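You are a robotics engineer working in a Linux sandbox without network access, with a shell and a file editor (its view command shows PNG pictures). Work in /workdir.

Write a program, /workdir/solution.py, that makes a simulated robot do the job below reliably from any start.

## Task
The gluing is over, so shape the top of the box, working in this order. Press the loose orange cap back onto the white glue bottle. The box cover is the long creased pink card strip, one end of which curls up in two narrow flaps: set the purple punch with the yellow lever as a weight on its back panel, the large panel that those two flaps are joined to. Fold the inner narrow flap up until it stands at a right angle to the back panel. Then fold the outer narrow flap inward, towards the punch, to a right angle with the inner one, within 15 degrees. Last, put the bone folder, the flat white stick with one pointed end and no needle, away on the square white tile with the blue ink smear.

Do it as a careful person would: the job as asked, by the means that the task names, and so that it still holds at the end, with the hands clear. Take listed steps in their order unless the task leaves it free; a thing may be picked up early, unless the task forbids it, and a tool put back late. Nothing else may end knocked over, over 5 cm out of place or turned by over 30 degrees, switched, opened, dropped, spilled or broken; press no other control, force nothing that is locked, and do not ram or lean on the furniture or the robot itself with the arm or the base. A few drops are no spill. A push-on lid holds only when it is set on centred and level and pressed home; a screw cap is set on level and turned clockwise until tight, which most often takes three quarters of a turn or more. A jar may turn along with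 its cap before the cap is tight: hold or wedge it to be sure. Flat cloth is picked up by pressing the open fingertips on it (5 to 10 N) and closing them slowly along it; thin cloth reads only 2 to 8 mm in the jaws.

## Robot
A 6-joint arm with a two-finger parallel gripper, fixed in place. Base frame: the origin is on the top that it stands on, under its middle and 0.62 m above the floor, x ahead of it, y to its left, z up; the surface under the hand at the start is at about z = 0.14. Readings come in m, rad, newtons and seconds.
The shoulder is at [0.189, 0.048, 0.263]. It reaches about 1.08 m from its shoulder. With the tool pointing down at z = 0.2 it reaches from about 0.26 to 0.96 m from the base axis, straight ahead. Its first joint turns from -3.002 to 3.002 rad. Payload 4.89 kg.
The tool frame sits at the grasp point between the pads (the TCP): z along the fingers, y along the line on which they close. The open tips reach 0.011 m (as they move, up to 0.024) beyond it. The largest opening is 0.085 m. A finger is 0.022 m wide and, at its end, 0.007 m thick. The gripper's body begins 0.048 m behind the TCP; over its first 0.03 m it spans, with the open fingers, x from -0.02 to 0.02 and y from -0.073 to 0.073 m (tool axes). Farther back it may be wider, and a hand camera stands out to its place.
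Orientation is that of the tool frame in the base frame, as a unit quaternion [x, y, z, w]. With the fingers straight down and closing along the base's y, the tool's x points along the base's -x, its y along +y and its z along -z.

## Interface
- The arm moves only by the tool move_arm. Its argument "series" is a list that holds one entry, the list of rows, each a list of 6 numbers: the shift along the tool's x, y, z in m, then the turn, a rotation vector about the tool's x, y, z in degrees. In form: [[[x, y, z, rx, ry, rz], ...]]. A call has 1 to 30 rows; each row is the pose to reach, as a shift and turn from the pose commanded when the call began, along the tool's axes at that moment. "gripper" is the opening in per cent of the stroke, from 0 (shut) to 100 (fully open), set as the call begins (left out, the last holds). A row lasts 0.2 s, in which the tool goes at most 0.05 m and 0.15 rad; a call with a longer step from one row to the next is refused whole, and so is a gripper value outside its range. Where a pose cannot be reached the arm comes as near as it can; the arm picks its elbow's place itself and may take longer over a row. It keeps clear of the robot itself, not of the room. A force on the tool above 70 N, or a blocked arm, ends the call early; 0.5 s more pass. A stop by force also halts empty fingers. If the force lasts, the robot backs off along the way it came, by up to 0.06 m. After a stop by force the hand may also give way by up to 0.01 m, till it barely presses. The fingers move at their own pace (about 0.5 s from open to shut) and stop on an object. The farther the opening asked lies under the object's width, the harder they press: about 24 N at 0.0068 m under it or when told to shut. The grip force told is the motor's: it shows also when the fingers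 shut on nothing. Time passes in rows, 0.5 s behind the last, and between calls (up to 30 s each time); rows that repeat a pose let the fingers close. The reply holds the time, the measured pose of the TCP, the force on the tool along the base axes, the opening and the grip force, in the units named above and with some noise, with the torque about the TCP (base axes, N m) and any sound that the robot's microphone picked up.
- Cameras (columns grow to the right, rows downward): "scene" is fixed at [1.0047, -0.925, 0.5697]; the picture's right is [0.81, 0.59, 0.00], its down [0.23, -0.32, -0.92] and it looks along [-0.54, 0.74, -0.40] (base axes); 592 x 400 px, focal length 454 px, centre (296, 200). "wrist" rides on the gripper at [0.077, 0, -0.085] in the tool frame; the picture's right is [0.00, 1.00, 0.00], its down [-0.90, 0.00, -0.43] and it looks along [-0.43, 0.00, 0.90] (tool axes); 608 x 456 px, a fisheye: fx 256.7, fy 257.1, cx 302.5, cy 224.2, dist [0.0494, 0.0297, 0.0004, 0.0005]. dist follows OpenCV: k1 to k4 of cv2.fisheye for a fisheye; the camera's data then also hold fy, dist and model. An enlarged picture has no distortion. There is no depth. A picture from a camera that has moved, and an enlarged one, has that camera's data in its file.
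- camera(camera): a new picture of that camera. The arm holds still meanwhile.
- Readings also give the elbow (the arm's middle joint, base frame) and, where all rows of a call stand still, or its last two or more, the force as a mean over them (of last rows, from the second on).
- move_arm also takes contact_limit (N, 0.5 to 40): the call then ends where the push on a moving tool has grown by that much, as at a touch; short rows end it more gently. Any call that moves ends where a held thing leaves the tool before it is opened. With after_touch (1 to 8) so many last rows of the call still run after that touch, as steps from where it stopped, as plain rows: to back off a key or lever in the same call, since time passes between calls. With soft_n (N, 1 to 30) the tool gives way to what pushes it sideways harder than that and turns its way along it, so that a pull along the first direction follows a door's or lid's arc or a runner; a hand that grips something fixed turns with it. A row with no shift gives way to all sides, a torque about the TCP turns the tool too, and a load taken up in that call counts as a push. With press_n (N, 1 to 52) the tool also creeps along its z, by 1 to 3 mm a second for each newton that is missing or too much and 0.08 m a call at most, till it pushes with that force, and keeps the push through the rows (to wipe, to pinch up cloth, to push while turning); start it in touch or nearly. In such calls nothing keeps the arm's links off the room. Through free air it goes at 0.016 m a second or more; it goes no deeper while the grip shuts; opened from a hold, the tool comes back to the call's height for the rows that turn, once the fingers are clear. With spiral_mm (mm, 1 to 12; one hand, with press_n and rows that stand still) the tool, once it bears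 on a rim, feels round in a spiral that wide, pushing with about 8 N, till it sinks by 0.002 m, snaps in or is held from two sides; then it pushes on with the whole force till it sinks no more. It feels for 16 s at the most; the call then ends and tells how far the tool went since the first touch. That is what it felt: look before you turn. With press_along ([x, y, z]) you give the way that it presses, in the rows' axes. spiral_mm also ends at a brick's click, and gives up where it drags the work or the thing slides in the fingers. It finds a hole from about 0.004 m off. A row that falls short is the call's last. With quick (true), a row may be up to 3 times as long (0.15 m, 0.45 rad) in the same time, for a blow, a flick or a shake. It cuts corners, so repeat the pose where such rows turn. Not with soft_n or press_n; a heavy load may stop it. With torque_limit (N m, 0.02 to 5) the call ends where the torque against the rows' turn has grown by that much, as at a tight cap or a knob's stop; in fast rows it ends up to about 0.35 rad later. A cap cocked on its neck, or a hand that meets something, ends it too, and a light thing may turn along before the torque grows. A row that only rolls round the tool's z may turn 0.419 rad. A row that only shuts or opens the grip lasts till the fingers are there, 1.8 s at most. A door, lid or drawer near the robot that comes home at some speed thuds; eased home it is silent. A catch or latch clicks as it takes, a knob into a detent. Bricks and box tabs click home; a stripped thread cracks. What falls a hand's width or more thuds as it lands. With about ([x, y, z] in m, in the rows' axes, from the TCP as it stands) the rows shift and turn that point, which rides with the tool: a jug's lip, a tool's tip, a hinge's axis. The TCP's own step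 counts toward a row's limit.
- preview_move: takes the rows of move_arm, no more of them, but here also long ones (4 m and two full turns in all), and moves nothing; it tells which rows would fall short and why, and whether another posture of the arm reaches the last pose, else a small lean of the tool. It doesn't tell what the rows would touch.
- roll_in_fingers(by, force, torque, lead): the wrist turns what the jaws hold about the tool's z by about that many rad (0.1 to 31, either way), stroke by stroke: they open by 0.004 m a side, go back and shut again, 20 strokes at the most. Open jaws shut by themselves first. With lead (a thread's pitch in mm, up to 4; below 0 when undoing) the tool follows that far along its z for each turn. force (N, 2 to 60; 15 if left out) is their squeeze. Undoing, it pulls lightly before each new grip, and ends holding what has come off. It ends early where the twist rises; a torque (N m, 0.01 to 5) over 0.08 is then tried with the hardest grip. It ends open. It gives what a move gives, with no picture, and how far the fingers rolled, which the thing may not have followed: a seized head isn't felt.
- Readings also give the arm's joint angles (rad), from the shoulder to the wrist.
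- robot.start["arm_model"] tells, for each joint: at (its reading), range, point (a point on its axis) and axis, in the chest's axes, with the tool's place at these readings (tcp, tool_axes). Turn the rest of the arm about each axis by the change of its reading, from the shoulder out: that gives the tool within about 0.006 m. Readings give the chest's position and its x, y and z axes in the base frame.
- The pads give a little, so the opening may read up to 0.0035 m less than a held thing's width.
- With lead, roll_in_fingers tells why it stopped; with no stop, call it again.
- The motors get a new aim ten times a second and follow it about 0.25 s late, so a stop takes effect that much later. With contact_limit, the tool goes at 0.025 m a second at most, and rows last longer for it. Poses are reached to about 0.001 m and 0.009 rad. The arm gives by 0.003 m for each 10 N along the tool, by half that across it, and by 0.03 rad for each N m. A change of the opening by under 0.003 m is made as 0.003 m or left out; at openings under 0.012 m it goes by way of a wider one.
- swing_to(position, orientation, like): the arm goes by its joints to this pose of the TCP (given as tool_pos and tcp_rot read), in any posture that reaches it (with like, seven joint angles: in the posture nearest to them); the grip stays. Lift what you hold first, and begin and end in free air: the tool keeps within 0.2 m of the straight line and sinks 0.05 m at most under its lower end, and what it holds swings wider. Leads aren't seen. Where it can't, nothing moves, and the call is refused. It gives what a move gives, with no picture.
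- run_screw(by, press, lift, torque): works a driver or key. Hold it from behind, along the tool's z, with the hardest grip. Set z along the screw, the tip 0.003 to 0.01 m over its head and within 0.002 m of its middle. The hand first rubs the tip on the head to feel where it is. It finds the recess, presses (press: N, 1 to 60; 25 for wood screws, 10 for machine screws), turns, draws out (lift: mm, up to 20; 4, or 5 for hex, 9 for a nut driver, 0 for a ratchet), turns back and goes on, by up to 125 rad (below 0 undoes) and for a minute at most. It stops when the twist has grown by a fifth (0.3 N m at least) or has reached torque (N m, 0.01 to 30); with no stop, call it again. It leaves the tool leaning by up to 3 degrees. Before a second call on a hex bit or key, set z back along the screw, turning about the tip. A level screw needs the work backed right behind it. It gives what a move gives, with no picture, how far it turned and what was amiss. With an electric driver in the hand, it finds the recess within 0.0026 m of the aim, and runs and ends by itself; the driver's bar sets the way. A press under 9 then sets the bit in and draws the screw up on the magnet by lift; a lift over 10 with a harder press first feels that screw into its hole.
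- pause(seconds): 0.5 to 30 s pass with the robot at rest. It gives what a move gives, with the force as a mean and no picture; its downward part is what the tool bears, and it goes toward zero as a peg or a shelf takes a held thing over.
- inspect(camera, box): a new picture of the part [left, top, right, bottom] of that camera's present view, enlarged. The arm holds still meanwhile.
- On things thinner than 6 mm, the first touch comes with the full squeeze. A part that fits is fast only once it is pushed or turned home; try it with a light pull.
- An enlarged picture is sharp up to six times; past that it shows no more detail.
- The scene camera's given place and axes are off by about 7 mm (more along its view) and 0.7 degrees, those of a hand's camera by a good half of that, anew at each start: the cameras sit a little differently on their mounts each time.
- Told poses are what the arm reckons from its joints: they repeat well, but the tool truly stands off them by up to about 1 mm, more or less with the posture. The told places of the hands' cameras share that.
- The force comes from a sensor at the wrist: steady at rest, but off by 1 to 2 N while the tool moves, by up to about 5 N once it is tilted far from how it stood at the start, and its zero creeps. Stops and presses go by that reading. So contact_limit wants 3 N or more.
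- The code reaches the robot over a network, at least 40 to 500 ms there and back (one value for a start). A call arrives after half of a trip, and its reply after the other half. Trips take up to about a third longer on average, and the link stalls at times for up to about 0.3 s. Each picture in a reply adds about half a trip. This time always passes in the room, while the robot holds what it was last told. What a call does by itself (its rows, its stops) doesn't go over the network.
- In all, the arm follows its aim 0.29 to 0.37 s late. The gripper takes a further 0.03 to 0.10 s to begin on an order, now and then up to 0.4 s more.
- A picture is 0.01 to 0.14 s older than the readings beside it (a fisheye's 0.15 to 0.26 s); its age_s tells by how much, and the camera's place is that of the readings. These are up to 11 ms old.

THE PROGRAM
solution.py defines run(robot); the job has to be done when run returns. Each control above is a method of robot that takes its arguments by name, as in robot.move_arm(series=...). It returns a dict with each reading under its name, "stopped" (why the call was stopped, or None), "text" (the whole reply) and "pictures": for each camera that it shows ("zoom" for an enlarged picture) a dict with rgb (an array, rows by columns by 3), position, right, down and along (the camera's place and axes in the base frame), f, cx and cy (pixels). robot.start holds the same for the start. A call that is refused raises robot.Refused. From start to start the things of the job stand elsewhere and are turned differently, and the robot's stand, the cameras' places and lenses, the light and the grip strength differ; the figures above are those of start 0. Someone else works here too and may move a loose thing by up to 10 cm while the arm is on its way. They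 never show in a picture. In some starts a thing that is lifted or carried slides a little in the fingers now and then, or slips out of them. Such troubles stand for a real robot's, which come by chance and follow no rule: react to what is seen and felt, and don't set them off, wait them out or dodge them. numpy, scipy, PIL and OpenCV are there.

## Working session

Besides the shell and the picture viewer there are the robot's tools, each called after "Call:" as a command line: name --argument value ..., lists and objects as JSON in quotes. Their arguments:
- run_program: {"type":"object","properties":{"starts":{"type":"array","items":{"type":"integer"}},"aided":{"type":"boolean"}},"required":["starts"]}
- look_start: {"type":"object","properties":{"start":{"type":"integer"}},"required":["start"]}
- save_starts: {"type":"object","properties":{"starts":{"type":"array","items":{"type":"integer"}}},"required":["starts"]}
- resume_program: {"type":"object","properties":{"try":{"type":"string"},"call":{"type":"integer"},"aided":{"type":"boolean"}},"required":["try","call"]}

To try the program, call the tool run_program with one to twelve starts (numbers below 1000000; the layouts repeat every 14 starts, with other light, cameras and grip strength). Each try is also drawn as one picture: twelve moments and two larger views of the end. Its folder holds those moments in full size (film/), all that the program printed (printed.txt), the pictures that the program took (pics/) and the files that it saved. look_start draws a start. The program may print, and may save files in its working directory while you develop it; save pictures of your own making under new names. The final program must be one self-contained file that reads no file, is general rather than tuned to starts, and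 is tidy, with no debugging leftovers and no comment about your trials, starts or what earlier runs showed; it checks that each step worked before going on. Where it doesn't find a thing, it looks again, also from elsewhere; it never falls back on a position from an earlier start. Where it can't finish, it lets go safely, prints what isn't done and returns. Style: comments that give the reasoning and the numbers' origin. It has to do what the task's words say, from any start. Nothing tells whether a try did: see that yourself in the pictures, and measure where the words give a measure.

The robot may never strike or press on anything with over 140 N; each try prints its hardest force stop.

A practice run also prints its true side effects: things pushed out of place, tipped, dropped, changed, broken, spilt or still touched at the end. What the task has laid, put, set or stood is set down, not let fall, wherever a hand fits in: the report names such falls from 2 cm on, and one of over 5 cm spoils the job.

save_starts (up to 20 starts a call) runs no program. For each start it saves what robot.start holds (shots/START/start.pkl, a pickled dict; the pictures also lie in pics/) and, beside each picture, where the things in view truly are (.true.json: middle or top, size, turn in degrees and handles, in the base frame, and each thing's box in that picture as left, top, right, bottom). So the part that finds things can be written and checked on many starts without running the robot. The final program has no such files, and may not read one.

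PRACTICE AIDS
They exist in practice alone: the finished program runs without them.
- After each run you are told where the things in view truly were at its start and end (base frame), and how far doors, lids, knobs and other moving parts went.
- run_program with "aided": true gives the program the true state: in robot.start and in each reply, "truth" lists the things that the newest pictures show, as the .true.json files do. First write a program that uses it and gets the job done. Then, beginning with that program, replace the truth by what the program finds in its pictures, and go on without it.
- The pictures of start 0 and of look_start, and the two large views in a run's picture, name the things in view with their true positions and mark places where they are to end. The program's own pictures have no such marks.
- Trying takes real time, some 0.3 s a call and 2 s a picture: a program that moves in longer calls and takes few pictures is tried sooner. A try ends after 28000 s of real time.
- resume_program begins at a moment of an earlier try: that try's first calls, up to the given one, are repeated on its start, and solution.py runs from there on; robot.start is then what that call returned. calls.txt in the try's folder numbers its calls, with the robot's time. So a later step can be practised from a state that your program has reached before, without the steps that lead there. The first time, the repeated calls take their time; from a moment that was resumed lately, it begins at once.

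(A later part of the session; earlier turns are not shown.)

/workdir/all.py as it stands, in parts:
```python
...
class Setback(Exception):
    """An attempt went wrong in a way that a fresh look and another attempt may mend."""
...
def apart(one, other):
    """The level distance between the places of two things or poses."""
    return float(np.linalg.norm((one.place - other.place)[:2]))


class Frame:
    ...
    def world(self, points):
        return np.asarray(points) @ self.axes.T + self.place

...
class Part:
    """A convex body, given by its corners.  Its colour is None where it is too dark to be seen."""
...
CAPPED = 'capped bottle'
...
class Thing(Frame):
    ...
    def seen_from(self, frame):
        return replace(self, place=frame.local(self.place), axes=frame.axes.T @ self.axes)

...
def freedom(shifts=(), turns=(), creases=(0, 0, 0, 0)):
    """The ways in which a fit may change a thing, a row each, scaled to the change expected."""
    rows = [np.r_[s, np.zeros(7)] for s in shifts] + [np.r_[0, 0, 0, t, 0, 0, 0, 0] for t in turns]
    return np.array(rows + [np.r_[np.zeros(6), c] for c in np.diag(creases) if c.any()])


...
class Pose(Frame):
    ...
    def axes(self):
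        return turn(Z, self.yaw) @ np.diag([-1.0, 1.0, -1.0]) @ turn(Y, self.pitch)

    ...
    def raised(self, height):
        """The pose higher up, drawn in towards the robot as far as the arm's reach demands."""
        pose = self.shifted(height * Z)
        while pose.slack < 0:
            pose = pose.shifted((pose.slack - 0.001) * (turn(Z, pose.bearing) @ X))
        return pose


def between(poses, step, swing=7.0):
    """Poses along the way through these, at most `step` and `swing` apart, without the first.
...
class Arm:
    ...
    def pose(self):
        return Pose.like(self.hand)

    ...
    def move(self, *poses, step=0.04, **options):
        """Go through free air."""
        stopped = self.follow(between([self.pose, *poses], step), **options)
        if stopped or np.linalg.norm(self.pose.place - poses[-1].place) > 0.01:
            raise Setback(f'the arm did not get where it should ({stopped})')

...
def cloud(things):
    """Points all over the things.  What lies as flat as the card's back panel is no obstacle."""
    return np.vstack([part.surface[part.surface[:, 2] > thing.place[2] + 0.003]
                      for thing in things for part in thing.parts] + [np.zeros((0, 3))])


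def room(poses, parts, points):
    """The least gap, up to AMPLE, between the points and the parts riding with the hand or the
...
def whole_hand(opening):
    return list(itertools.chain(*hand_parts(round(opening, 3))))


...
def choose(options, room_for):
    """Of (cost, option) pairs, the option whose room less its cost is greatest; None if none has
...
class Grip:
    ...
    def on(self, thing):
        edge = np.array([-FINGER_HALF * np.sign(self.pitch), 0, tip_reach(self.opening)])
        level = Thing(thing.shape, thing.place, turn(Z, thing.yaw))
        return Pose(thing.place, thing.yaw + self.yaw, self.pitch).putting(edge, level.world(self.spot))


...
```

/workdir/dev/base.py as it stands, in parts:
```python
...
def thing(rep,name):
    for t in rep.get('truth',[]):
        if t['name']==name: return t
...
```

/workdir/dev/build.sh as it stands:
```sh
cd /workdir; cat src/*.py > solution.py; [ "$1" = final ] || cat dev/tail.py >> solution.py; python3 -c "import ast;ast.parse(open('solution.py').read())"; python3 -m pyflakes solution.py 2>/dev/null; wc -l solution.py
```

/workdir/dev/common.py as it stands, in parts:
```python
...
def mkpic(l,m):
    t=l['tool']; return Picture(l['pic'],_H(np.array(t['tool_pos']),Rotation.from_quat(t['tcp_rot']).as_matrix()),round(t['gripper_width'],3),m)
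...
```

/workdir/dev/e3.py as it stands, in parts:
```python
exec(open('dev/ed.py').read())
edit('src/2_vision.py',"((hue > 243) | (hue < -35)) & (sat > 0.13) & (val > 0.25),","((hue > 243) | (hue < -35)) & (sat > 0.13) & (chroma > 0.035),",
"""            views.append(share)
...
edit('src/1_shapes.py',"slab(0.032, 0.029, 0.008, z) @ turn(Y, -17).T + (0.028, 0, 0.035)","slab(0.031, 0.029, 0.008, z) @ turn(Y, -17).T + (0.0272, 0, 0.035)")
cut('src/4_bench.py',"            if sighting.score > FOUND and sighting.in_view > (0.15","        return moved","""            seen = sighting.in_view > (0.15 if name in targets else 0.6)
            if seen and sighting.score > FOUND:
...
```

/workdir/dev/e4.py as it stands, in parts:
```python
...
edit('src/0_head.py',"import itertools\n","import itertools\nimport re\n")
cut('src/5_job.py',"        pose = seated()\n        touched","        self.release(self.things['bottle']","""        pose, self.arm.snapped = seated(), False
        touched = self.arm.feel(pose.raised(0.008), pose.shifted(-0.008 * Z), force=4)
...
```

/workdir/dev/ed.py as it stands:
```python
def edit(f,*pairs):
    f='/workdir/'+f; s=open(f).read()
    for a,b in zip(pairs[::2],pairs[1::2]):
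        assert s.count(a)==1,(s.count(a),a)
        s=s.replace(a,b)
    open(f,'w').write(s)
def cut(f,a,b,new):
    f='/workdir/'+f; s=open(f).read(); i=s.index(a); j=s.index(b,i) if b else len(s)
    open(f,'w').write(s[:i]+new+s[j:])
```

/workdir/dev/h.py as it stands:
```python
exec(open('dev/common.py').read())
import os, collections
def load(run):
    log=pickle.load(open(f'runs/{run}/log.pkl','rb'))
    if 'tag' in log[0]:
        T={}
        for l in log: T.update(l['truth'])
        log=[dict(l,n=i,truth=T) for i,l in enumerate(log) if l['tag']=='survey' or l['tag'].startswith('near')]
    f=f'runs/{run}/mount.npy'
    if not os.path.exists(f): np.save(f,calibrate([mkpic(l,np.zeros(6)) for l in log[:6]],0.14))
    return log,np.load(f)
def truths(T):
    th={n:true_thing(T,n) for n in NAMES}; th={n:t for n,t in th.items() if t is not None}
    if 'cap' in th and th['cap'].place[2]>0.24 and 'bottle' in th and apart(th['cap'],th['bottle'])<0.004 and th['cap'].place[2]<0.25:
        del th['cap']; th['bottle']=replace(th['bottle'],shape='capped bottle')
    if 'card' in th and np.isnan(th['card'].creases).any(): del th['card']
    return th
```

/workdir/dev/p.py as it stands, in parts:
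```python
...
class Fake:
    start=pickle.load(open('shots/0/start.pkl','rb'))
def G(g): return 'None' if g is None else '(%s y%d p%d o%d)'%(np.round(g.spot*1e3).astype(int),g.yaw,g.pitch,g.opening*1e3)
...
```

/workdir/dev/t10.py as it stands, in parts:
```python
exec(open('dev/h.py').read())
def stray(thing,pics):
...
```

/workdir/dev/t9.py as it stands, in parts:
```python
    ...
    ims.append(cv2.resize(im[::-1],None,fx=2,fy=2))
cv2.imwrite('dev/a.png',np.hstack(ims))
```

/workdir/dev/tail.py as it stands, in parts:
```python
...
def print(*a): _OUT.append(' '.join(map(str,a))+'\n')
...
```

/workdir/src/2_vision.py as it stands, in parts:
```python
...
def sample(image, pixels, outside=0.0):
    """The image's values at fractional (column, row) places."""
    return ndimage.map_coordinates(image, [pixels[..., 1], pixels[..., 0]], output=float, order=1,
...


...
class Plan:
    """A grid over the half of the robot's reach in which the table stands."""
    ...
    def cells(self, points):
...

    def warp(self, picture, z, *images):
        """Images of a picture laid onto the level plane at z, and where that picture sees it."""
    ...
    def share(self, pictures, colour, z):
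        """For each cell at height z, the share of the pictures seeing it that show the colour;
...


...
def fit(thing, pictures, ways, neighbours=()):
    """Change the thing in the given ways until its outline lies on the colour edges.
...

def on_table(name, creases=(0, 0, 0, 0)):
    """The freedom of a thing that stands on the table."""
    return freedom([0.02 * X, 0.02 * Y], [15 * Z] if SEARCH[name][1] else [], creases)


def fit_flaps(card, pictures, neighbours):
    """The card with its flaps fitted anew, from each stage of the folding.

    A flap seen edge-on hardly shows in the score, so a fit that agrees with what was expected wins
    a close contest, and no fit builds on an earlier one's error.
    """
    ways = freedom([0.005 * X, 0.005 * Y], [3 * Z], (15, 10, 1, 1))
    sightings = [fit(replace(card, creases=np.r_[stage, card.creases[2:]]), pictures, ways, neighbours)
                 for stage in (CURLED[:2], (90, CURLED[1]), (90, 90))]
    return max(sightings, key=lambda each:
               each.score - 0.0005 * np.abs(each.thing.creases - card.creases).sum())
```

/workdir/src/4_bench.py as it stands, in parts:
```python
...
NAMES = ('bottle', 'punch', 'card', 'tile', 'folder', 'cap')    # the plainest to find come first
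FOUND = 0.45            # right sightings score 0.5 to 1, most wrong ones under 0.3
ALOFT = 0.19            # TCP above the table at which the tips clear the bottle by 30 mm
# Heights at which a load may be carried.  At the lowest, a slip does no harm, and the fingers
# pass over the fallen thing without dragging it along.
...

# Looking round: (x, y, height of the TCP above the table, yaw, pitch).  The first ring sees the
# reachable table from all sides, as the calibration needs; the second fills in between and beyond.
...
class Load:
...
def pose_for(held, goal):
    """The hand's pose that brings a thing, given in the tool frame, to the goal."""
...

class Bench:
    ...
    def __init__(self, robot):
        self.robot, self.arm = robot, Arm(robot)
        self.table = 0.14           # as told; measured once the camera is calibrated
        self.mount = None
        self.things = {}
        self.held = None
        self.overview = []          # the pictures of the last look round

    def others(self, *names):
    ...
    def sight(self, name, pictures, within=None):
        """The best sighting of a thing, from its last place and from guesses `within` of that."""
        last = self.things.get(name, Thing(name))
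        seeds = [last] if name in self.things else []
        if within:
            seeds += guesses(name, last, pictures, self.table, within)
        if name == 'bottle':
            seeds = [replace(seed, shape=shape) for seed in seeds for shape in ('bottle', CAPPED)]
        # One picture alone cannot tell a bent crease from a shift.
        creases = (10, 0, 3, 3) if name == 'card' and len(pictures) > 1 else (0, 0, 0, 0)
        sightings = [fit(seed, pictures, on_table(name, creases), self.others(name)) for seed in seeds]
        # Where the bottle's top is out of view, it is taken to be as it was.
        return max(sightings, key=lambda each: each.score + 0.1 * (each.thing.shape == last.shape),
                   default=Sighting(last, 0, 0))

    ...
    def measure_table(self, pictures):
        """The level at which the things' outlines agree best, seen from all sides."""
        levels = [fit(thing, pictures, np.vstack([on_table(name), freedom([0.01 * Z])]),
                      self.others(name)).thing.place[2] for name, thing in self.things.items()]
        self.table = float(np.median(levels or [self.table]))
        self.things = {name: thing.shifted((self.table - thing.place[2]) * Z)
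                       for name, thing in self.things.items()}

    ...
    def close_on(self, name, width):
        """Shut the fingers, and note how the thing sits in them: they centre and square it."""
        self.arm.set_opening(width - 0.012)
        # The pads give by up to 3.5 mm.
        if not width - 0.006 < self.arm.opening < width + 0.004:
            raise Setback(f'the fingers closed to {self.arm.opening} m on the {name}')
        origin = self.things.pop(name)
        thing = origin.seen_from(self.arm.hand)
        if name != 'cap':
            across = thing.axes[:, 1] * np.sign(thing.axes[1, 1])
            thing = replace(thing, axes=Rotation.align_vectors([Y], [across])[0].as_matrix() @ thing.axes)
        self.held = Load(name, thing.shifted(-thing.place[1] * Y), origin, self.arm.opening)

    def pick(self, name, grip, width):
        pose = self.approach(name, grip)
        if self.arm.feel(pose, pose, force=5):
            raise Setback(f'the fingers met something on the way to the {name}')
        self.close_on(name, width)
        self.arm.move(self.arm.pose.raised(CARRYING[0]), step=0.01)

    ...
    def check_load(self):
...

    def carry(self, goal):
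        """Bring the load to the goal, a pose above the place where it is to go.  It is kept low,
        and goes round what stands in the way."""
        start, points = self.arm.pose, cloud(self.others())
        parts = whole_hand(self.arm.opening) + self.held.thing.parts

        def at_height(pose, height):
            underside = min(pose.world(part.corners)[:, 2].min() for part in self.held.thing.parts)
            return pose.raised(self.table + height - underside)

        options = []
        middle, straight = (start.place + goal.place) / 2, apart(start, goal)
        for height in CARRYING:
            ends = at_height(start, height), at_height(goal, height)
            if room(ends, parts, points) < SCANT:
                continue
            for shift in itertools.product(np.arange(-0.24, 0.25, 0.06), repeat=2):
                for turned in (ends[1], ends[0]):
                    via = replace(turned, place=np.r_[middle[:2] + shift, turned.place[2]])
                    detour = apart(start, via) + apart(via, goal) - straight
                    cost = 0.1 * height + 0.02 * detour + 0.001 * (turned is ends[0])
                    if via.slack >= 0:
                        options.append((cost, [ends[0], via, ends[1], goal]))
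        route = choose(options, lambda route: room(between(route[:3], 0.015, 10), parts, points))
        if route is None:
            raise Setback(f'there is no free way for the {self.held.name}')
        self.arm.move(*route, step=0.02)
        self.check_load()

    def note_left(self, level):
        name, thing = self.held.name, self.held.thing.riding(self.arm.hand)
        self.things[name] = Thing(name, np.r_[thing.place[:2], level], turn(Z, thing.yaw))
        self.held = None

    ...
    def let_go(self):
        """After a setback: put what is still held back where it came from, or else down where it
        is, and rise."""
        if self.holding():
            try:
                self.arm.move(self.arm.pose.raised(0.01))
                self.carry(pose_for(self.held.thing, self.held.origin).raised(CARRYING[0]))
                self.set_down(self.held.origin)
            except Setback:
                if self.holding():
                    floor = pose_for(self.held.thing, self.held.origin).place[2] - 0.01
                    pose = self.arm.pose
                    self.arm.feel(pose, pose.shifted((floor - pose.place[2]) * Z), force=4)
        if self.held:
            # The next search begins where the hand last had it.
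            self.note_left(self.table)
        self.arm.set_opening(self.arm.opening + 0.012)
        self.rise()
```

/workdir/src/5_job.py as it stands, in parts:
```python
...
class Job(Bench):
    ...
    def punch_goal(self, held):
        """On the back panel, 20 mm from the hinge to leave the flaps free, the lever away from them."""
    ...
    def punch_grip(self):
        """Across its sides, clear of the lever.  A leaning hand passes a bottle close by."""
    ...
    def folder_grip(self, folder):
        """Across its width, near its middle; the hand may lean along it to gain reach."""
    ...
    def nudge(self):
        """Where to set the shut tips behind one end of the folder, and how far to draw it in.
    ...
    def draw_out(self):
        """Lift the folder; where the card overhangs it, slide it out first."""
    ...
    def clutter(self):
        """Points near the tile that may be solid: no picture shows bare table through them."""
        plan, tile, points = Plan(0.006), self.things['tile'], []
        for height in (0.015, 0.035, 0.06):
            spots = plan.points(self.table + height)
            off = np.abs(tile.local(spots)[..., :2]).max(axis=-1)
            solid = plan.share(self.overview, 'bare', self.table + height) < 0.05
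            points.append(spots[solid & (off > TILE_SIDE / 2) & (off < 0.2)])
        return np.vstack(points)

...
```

```bash
cd /workdir && cat > /tmp/e.py <<'E'
exec(open('/workdir/dev/ed.py').read())
cut('src/4_bench.py',"    def carry(self, goal):","    def note_left",'''    def maybe_solid(self, plan, height):
        """The cells at this height through which no picture shows bare table.  That takes in all
        the things that have no shape here, but also the air just above mats and paper."""
        return plan.share(self.overview, 'bare', self.table + height) < 0.05

    def route(self, start, goal):
        """A way for the load, straight or with one corner.  Where it can, it stays low and goes
        round things, so that a slip does no harm."""
        load, points, plan = self.held.thing.parts, cloud(self.others()), Plan(0.01)
        parts = whole_hand(self.arm.opening) + load
        crowding = ndimage.gaussian_filter(self.maybe_solid(plan, LOW).astype(float), 4)

        def at_height(pose, height):
            underside = min(pose.world(part.corners)[:, 2].min() for part in load)
            return pose.raised(self.table + height - underside)

        def toll(one, two):
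            """The length of a stretch; where something may stand, it counts fourfold."""
            spots = plan.cells(np.linspace(one.place, two.place, 20))
            return apart(one, two) * (1 + 3 * sample(crowding, spots, outside=1).mean())

        def room_for(option):
            way, shadow = option
            way = between(way, 0.015, 10)
            return room(way, parts, points) if room(way, shadow, points) > 0 else -np.inf

        options = []
        for rank, (height, depth) in enumerate(CARRYING):
            first, last = at_height(start, height), at_height(goal, height)
            down = -depth * start.axes[2]
            shadow = [Part(None, np.vstack([part.corners, part.corners + down])) for part in load]
            if room([first, last], parts + shadow, points) <= 0:
                continue
            for shift in itertools.product(np.arange(-0.24, 0.25, 0.06), repeat=2):
                corner = (start.place + goal.place)[:2] / 2 + shift
                for turned in (last, first):    # it turns before the corner, or after it
                    via = replace(turned, place=np.r_[corner, turned.place[2]])
                    cost = 0.015 * rank + 0.01 * (toll(first, via) + toll(via, last))
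                    if via.slack >= 0:
                        options.append((cost + 0.001 * (turned is first), ([first, via, last], shadow)))
        option = choose(options, room_for)
        if option is None:
            raise Setback(f'there is no free way for the {self.held.name}')
        return option[0]

    def carry(self, goal):
        """Bring the load to the goal, a pose above the place where it is to go."""
        self.arm.move(*self.route(self.arm.pose, goal), goal, step=0.02)
        self.check_load()

''')
cut('src/4_bench.py',"# Heights at which a load may be carried.","# Looking round",'''# The usual height of a load's underside: a slip from there does no harm, and the fingers pass over
# the fallen thing without dragging it along.
LOW = 0.04
# Ways to carry, the best first: the load's height, and how much air it is to have under it.
CARRYING = ((LOW, 0.028), (LOW, 0), (0.065, 0), (0.16, 0))

''')
for f in ('src/4_bench.py','src/5_job.py'):
    s=open('/workdir/'+f).read().replace('CARRYING[0]','LOW'); open('/workdir/'+f,'w').write(s)
edit('src/5_job.py',"            solid = plan.share(self.overview, 'bare', self.table + height) < 0.05\n            points.append(spots[solid & (off","            points.append(spots[self.maybe_solid(plan, height) & (off")
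E
python3 /tmp/e.py; cat > dev/r.py <<'E'
exec(open('dev/h.py').read())
# routes for punch and folder drawn on the survey mosaic
class Fake:
    start=pickle.load(open('shots/0/start.pkl','rb'))
ims=[]
for run in sys.argv[1:]:
    log,m=load(run); P=[mkpic(l,m) for l in log[:6]]; plan=Plan(0.002); th=truths(log[5]['truth'])
    im=np.zeros(plan.shape+(3,),'f4'); n=0
    for p in P:
        s,*c=plan.warp(p,0.14,*[p.rgb[...,k] for k in (2,1,0)]); im+=np.dstack(c)*s[...,None]; n=n+s
    im=(im/np.maximum(n,1)[...,None]).astype('uint8')
    j=Job(Fake); j.things=dict(th); j.overview=P; j.things.pop('cap',0); j.things['bottle']=replace(th['bottle'],shape=CAPPED); o=[run]
    def show(name,g,w,goalf,col):
        t0=time.time(); t=j.things.pop(name); p=g.on(t); j.held=Load(name,t.seen_from(p),t,w); j.arm.readings=dict(Fake.start,gripper_width=w,tool_pos=p.place,tcp_rot=Rotation.from_matrix(p.axes).as_quat())
        if name=='folder':
            mv=[]; j.arm.move=lambda *a,**k: mv.extend(a); j.draw_out(); p=mv[-1]
        goal=goalf(); r=j.route(p.raised(0.04),pose_for(j.held.thing,goal).raised(0.04))
        for q in between([r[0]]+r,0.03,20):
            c=np.vstack([q.world(x.corners) for x in j.held.thing.parts]); cv2.polylines(im,[cv2.convexHull(plan.cells(c).astype('int32'))],1,col,1)
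        j.things[name]=goal; o.append('%s h%.3f %.0fs'%(name,min(r[0].world(x.corners)[:,2].min() for x in j.held.thing.parts)-.14,time.time()-t0))
    show('punch',j.punch_grip(),0.068,lambda:j.punch_goal(j.held.thing),(255,200,0))
    j.things['card']=replace(th['card'],creases=np.array([90,90,5.4,12]))
    g=j.folder_grip(j.things['folder'])
    if g is None: j.things['folder']=j.nudge()[2][-1]; g=j.folder_grip(j.things['folder'])
    show('folder',g,0.02,j.tile_goal,(0,255,0)); print(*o)
    im=im[::-1][100:500,40:440].copy(); cv2.putText(im,run,(5,20),0,0.6,(0,255,255),2); ims.append(im)
while len(ims)%4: ims.append(ims[0]*0)
cv2.imwrite('dev/a.png',np.vstack([np.hstack(ims[i:i+4]) for i in range(0,len(ims),4)]))
E
python3 dev/r.py 016_start14 016_start15 010_start2 016_start17 016_start18 010_start5 010_start6 010_start7 016_start8 010_start9 010_start10 016_start11 016_start12 016_start13
```

```text
016_start14 punch h0.040 0s folder h0.040 2s
016_start15 punch h0.040 0s folder h0.040 2s
010_start2 punch h0.040 0s folder h0.040 1s
016_start17 punch h0.040 0s folder h0.040 2s
016_start18 punch h0.040 0s folder h0.040 1s
010_start5 punch h0.040 0s folder h0.040 1s
010_start6 punch h0.040 0s folder h0.040 1s
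010_start7 punch h0.040 0s folder h0.040 2s
016_start8 punch h0.040 2s folder h0.040 2s
010_start9 punch h0.040 1s folder h0.040 1s
010_start10 punch h0.040 0s folder h0.040 2s
016_start11 punch h0.040 0s folder h0.040 1s
016_start12 punch h0.040 0s folder h0.040 2s
016_start13 punch h0.040 0s folder h0.040 0s
```

View /workdir/dev/a.png

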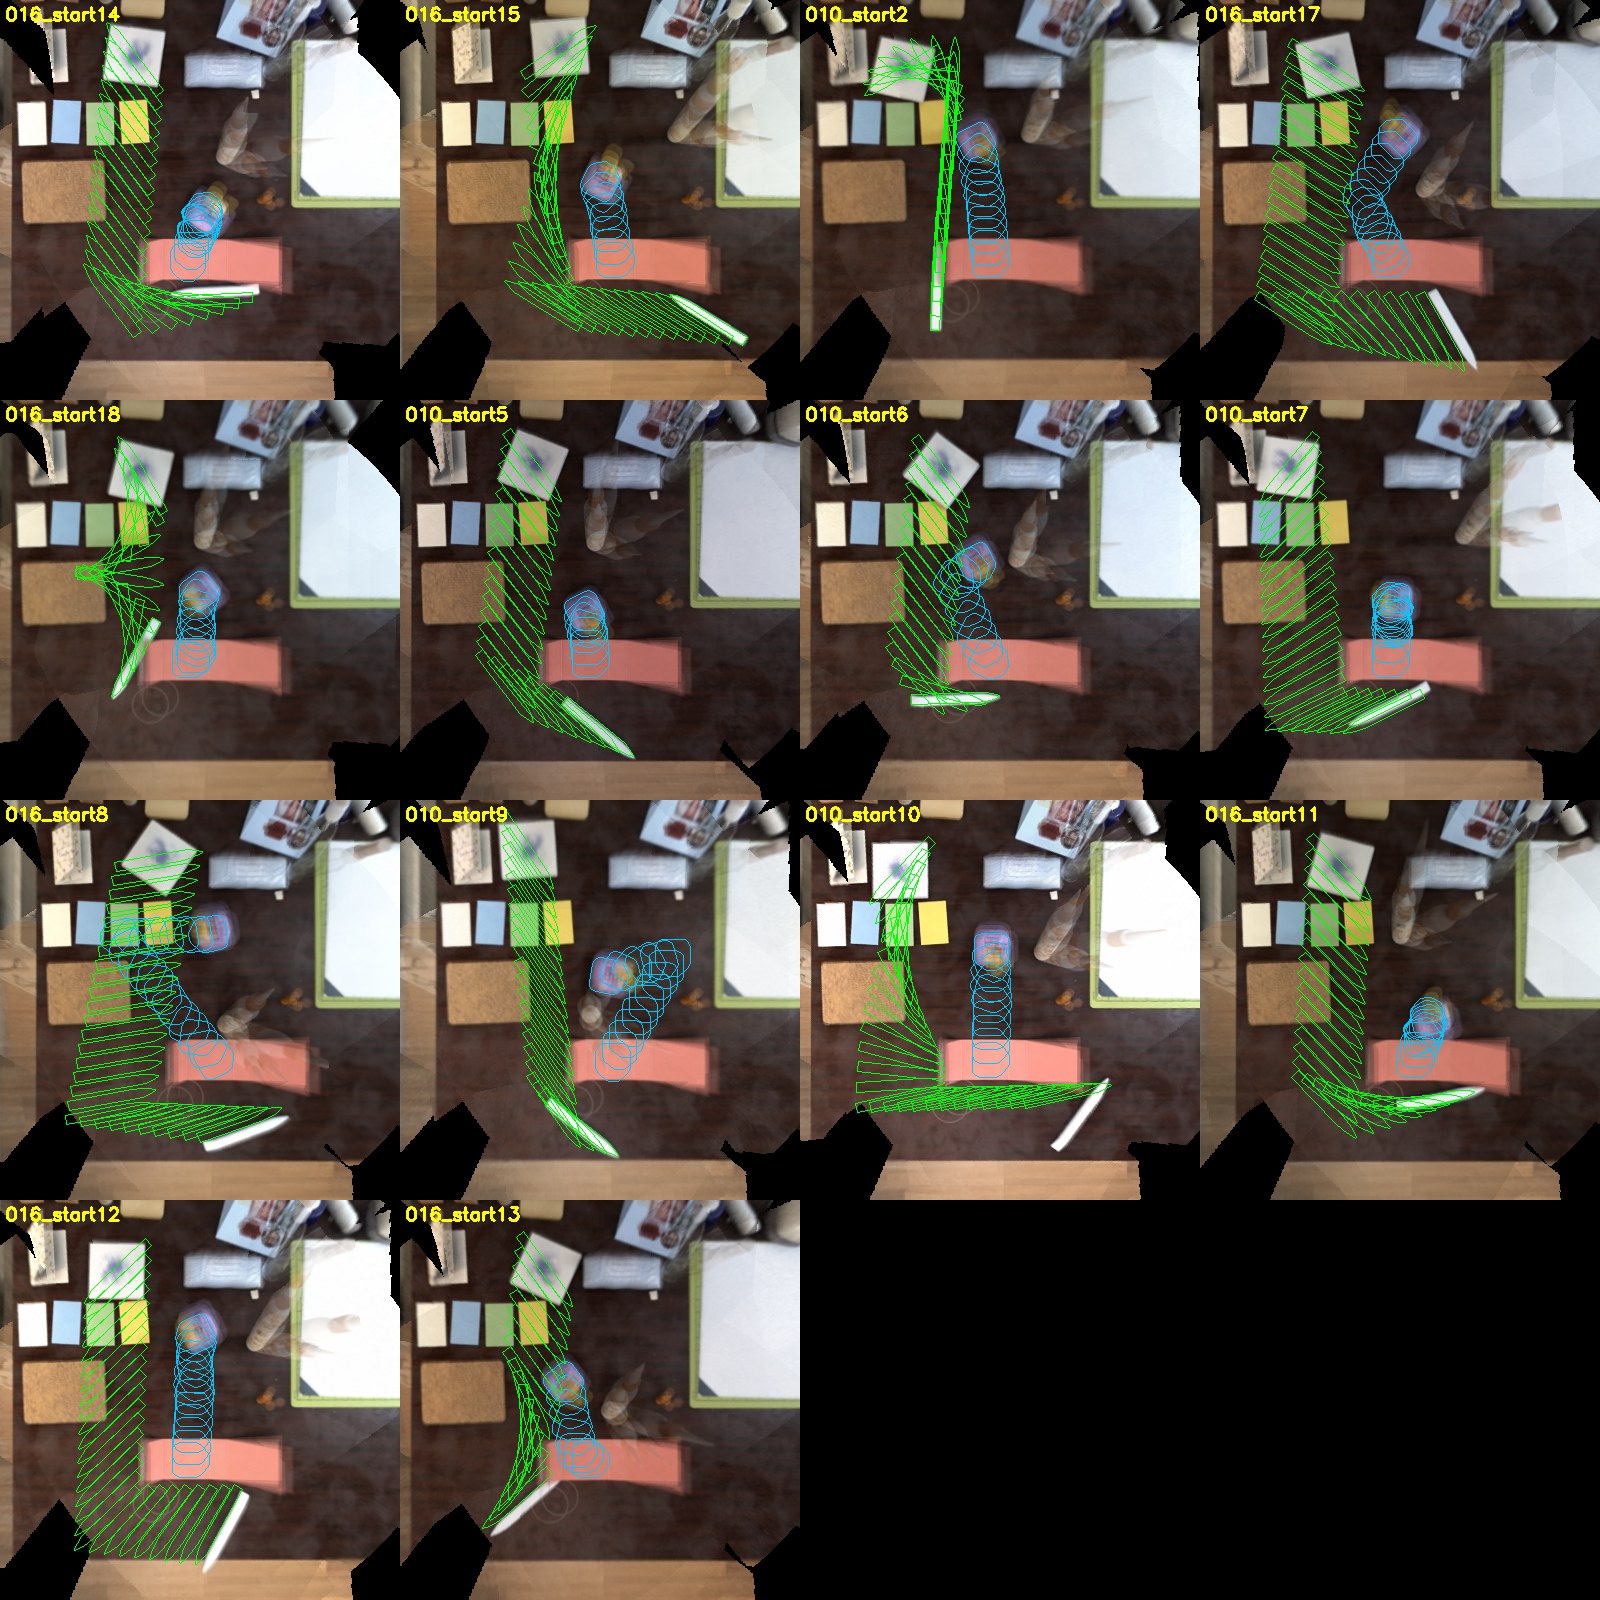

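```bash
cd /workdir && cat dev/v3.py; for r in 012 014 015; do python3 - <<E
import pickle,numpy as np
log=pickle.load(open('runs/${r}_start10/log.pkl','rb'))
print('$r',len(log),[ (l.get('n'),np.round(l['tool']['tool_pos'],2).tolist()) for l in log]); print(log[-1]['truth'].get('glue bottle cap'))
E
done; ls runs/012_start10 runs/010_start10
```

```text
exec(open('dev/h.py').read())
log0,m=load('010_start10'); rows=[]
def crop(l):
    p=mkpic(l,m); c=np.array(l['truth']['glue bottle cap']['centre']); u=p.project(c)
    return cv2.resize(cv2.getRectSubPix(p.rgb[:,:,::-1].copy(),(70,70),tuple(map(float,u))),(210,210),interpolation=cv2.INTER_CUBIC)
rows.append(np.hstack([crop(dict(l,truth=log0[6]['truth'])) for l in log0[:8]]+[np.zeros((210,210,3),'uint8')]))
for r in ('012','014','015'):
    rows.append(np.hstack([crop(l) for l in pickle.load(open(f'runs/{r}_start10/log.pkl','rb'))]))
cv2.imwrite('dev/a.png',np.vstack(rows))
012 9 [(0, [0.8, -0.35, 0.34]), (1, [0.8, -0.35, 0.22]), (2, [0.8, -0.35, 0.23]), (3, [0.8, -0.35, 0.22]), (4, [0.8, -0.35, 0.22]), (5, [0.8, -0.35, 0.22]), (6, [0.8, -0.35, 0.23]), (7, [0.8, -0.35, 0.22]), (8, [0.8, -0.35, 0.22])]
{'name': 'glue bottle cap', 'centre': [0.799, -0.348, 0.155], 'size': [0.017, 0.017, 0.03], 'yaw': 0.0, 'tilt': 0, 'foot_top_z': [0.14, 0.17]}
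014 9 [(0, [0.71, -0.37, 0.35]), (1, [0.71, -0.37, 0.23]), (2, [0.71, -0.37, 0.22]), (3, [0.71, -0.37, 0.22]), (4, [0.71, -0.37, 0.23]), (5, [0.71, -0.37, 0.23]), (6, [0.71, -0.37, 0.22]), (7, [0.71, -0.37, 0.22]), (8, [0.71, -0.37, 0.22])]
{'name': 'glue bottle cap', 'centre': [0.709, -0.371, 0.155], 'size': [0.017, 0.017, 0.03], 'yaw': -160.0, 'tilt': 180, 'foot_top_z': [0.14, 0.17]}
015 9 [(0, [0.77, -0.35, 0.34]), (1, [0.77, -0.35, 0.22]), (2, [0.77, -0.35, 0.22]), (3, [0.77, -0.35, 0.22]), (4, [0.77, -0.35, 0.22]), (5, [0.77, -0.35, 0.22]), (6, [0.77, -0.35, 0.22]), (7, [0.77, -0.35, 0.22]), (8, [0.77, -0.35, 0.22])]
{'name': 'glue bottle cap', 'centre': [0.768, -0.35, 0.149], 'size': [0.017, 0.017, 0.03], 'yaw': -69.0, 'tilt': 90, 'foot_top_z': [0.14, 0.158]}
runs/010_start10:
calls.txt
film
film.png
log.pkl
mount.npy
out.txt
pics
printed.txt
solution.py

runs/012_start10:
calls.txt
film
film.png
log.pkl
pics
printed.txt
solution.py
```

```bash
cd /workdir && python3 dev/v3.py
```

```text
(no output)
```

View /workdir/dev/a.png

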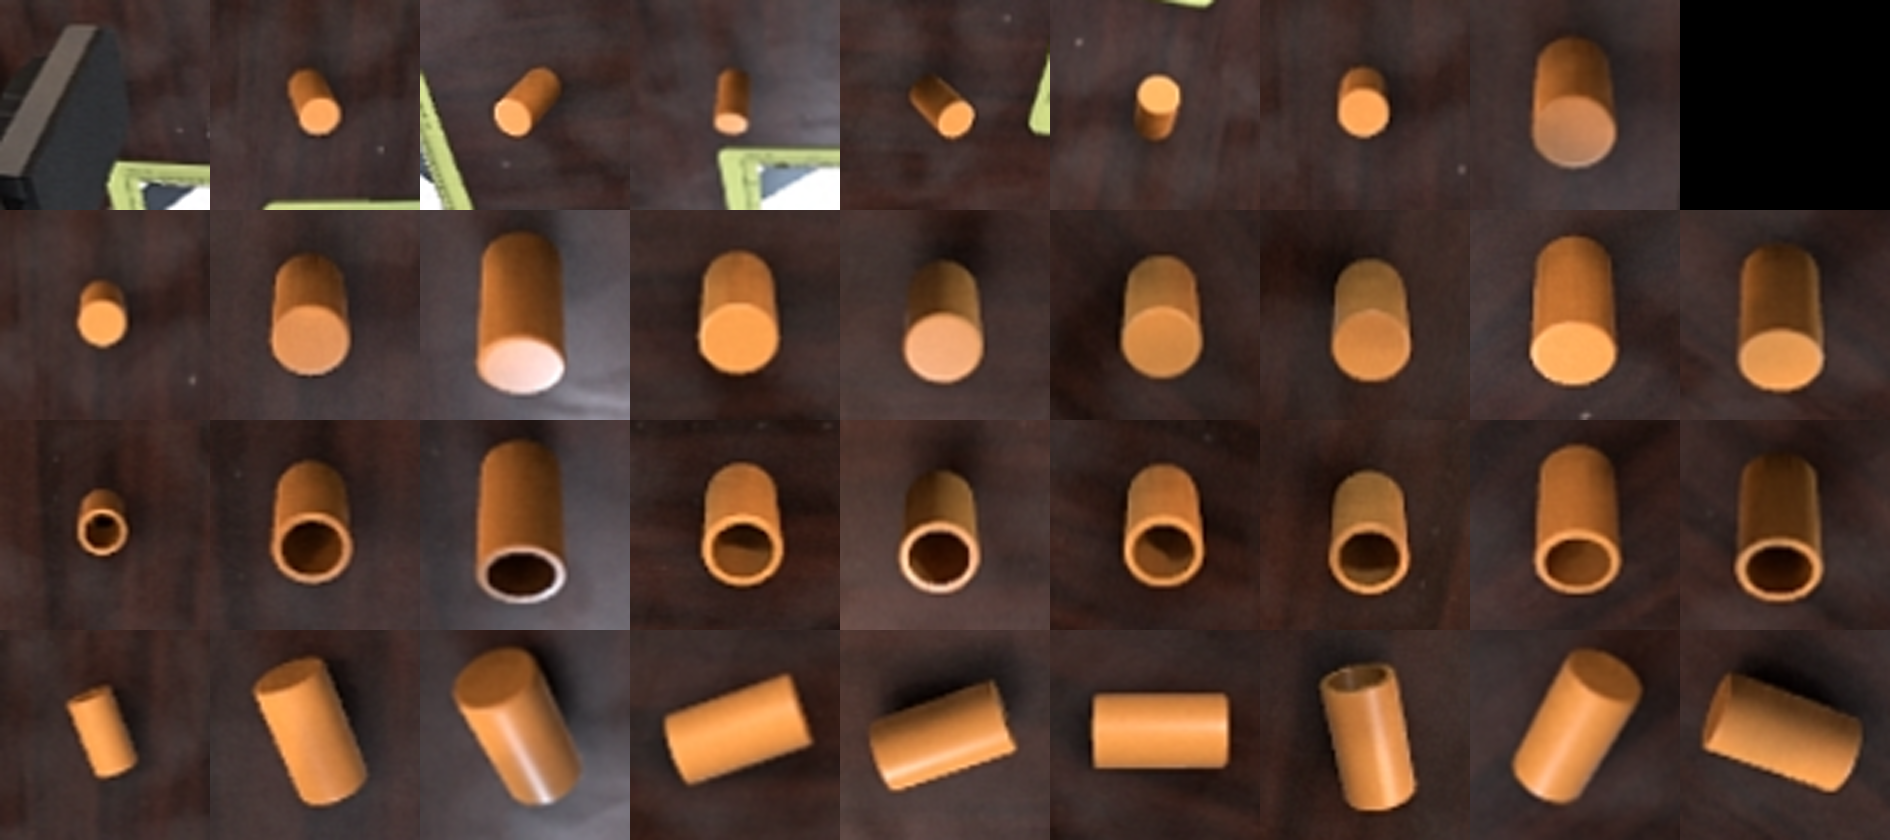

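```bash
cd /workdir && cat > /tmp/e.py <<'E'
exec(open('/workdir/dev/ed.py').read())
edit('src/4_bench.py',"""        # One picture alone cannot tell a bent crease from a shift.
        creases = (10, 0, 3, 3) if name == 'card' and len(pictures) > 1 else (0, 0, 0, 0)
        sightings = [fit(seed, pictures, on_table(name, creases), self.others(name)) for seed in seeds]
""","""        ways = [ON_TABLE]
        # One picture alone cannot tell a shift from a bent crease, or from lying on something.
        if len(pictures) > 1 and name == 'card':
            ways.append(freedom(creases=(10, 0, 3, 3)))
        if len(pictures) > 1 and name in self.fallen:
            ways.append(freedom([0.004 * Z], [3 * X, 3 * Y]))
        sightings = [fit(seed, pictures, np.vstack(ways), self.others(name)) for seed in seeds]
""","np.vstack([on_table(name), freedom([0.01 * Z])])","np.vstack([ON_TABLE, freedom([0.01 * Z])])",
"        self.held = None\n        self.overview","        self.held = None\n        self.fallen = set()         # what has slipped out and not been taken up since\n        self.overview",
"        origin = self.things.pop(name)\n","        origin = self.things.pop(name)\n        self.fallen.discard(name)\n",
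"            # The next search begins where the hand last had it.\n","            # The next search begins where the hand last had it.\n            self.fallen.add(self.held.name)\n",
"FOUND = 0.45 ","ON_TABLE = freedom([0.02 * X, 0.02 * Y], [15 * Z])\nFOUND = 0.45 ")
cut('src/2_vision.py',"def on_table","def fit_flaps","")
E
python3 /tmp/e.py; sh dev/build.sh
```

```text
1553 solution.py
```

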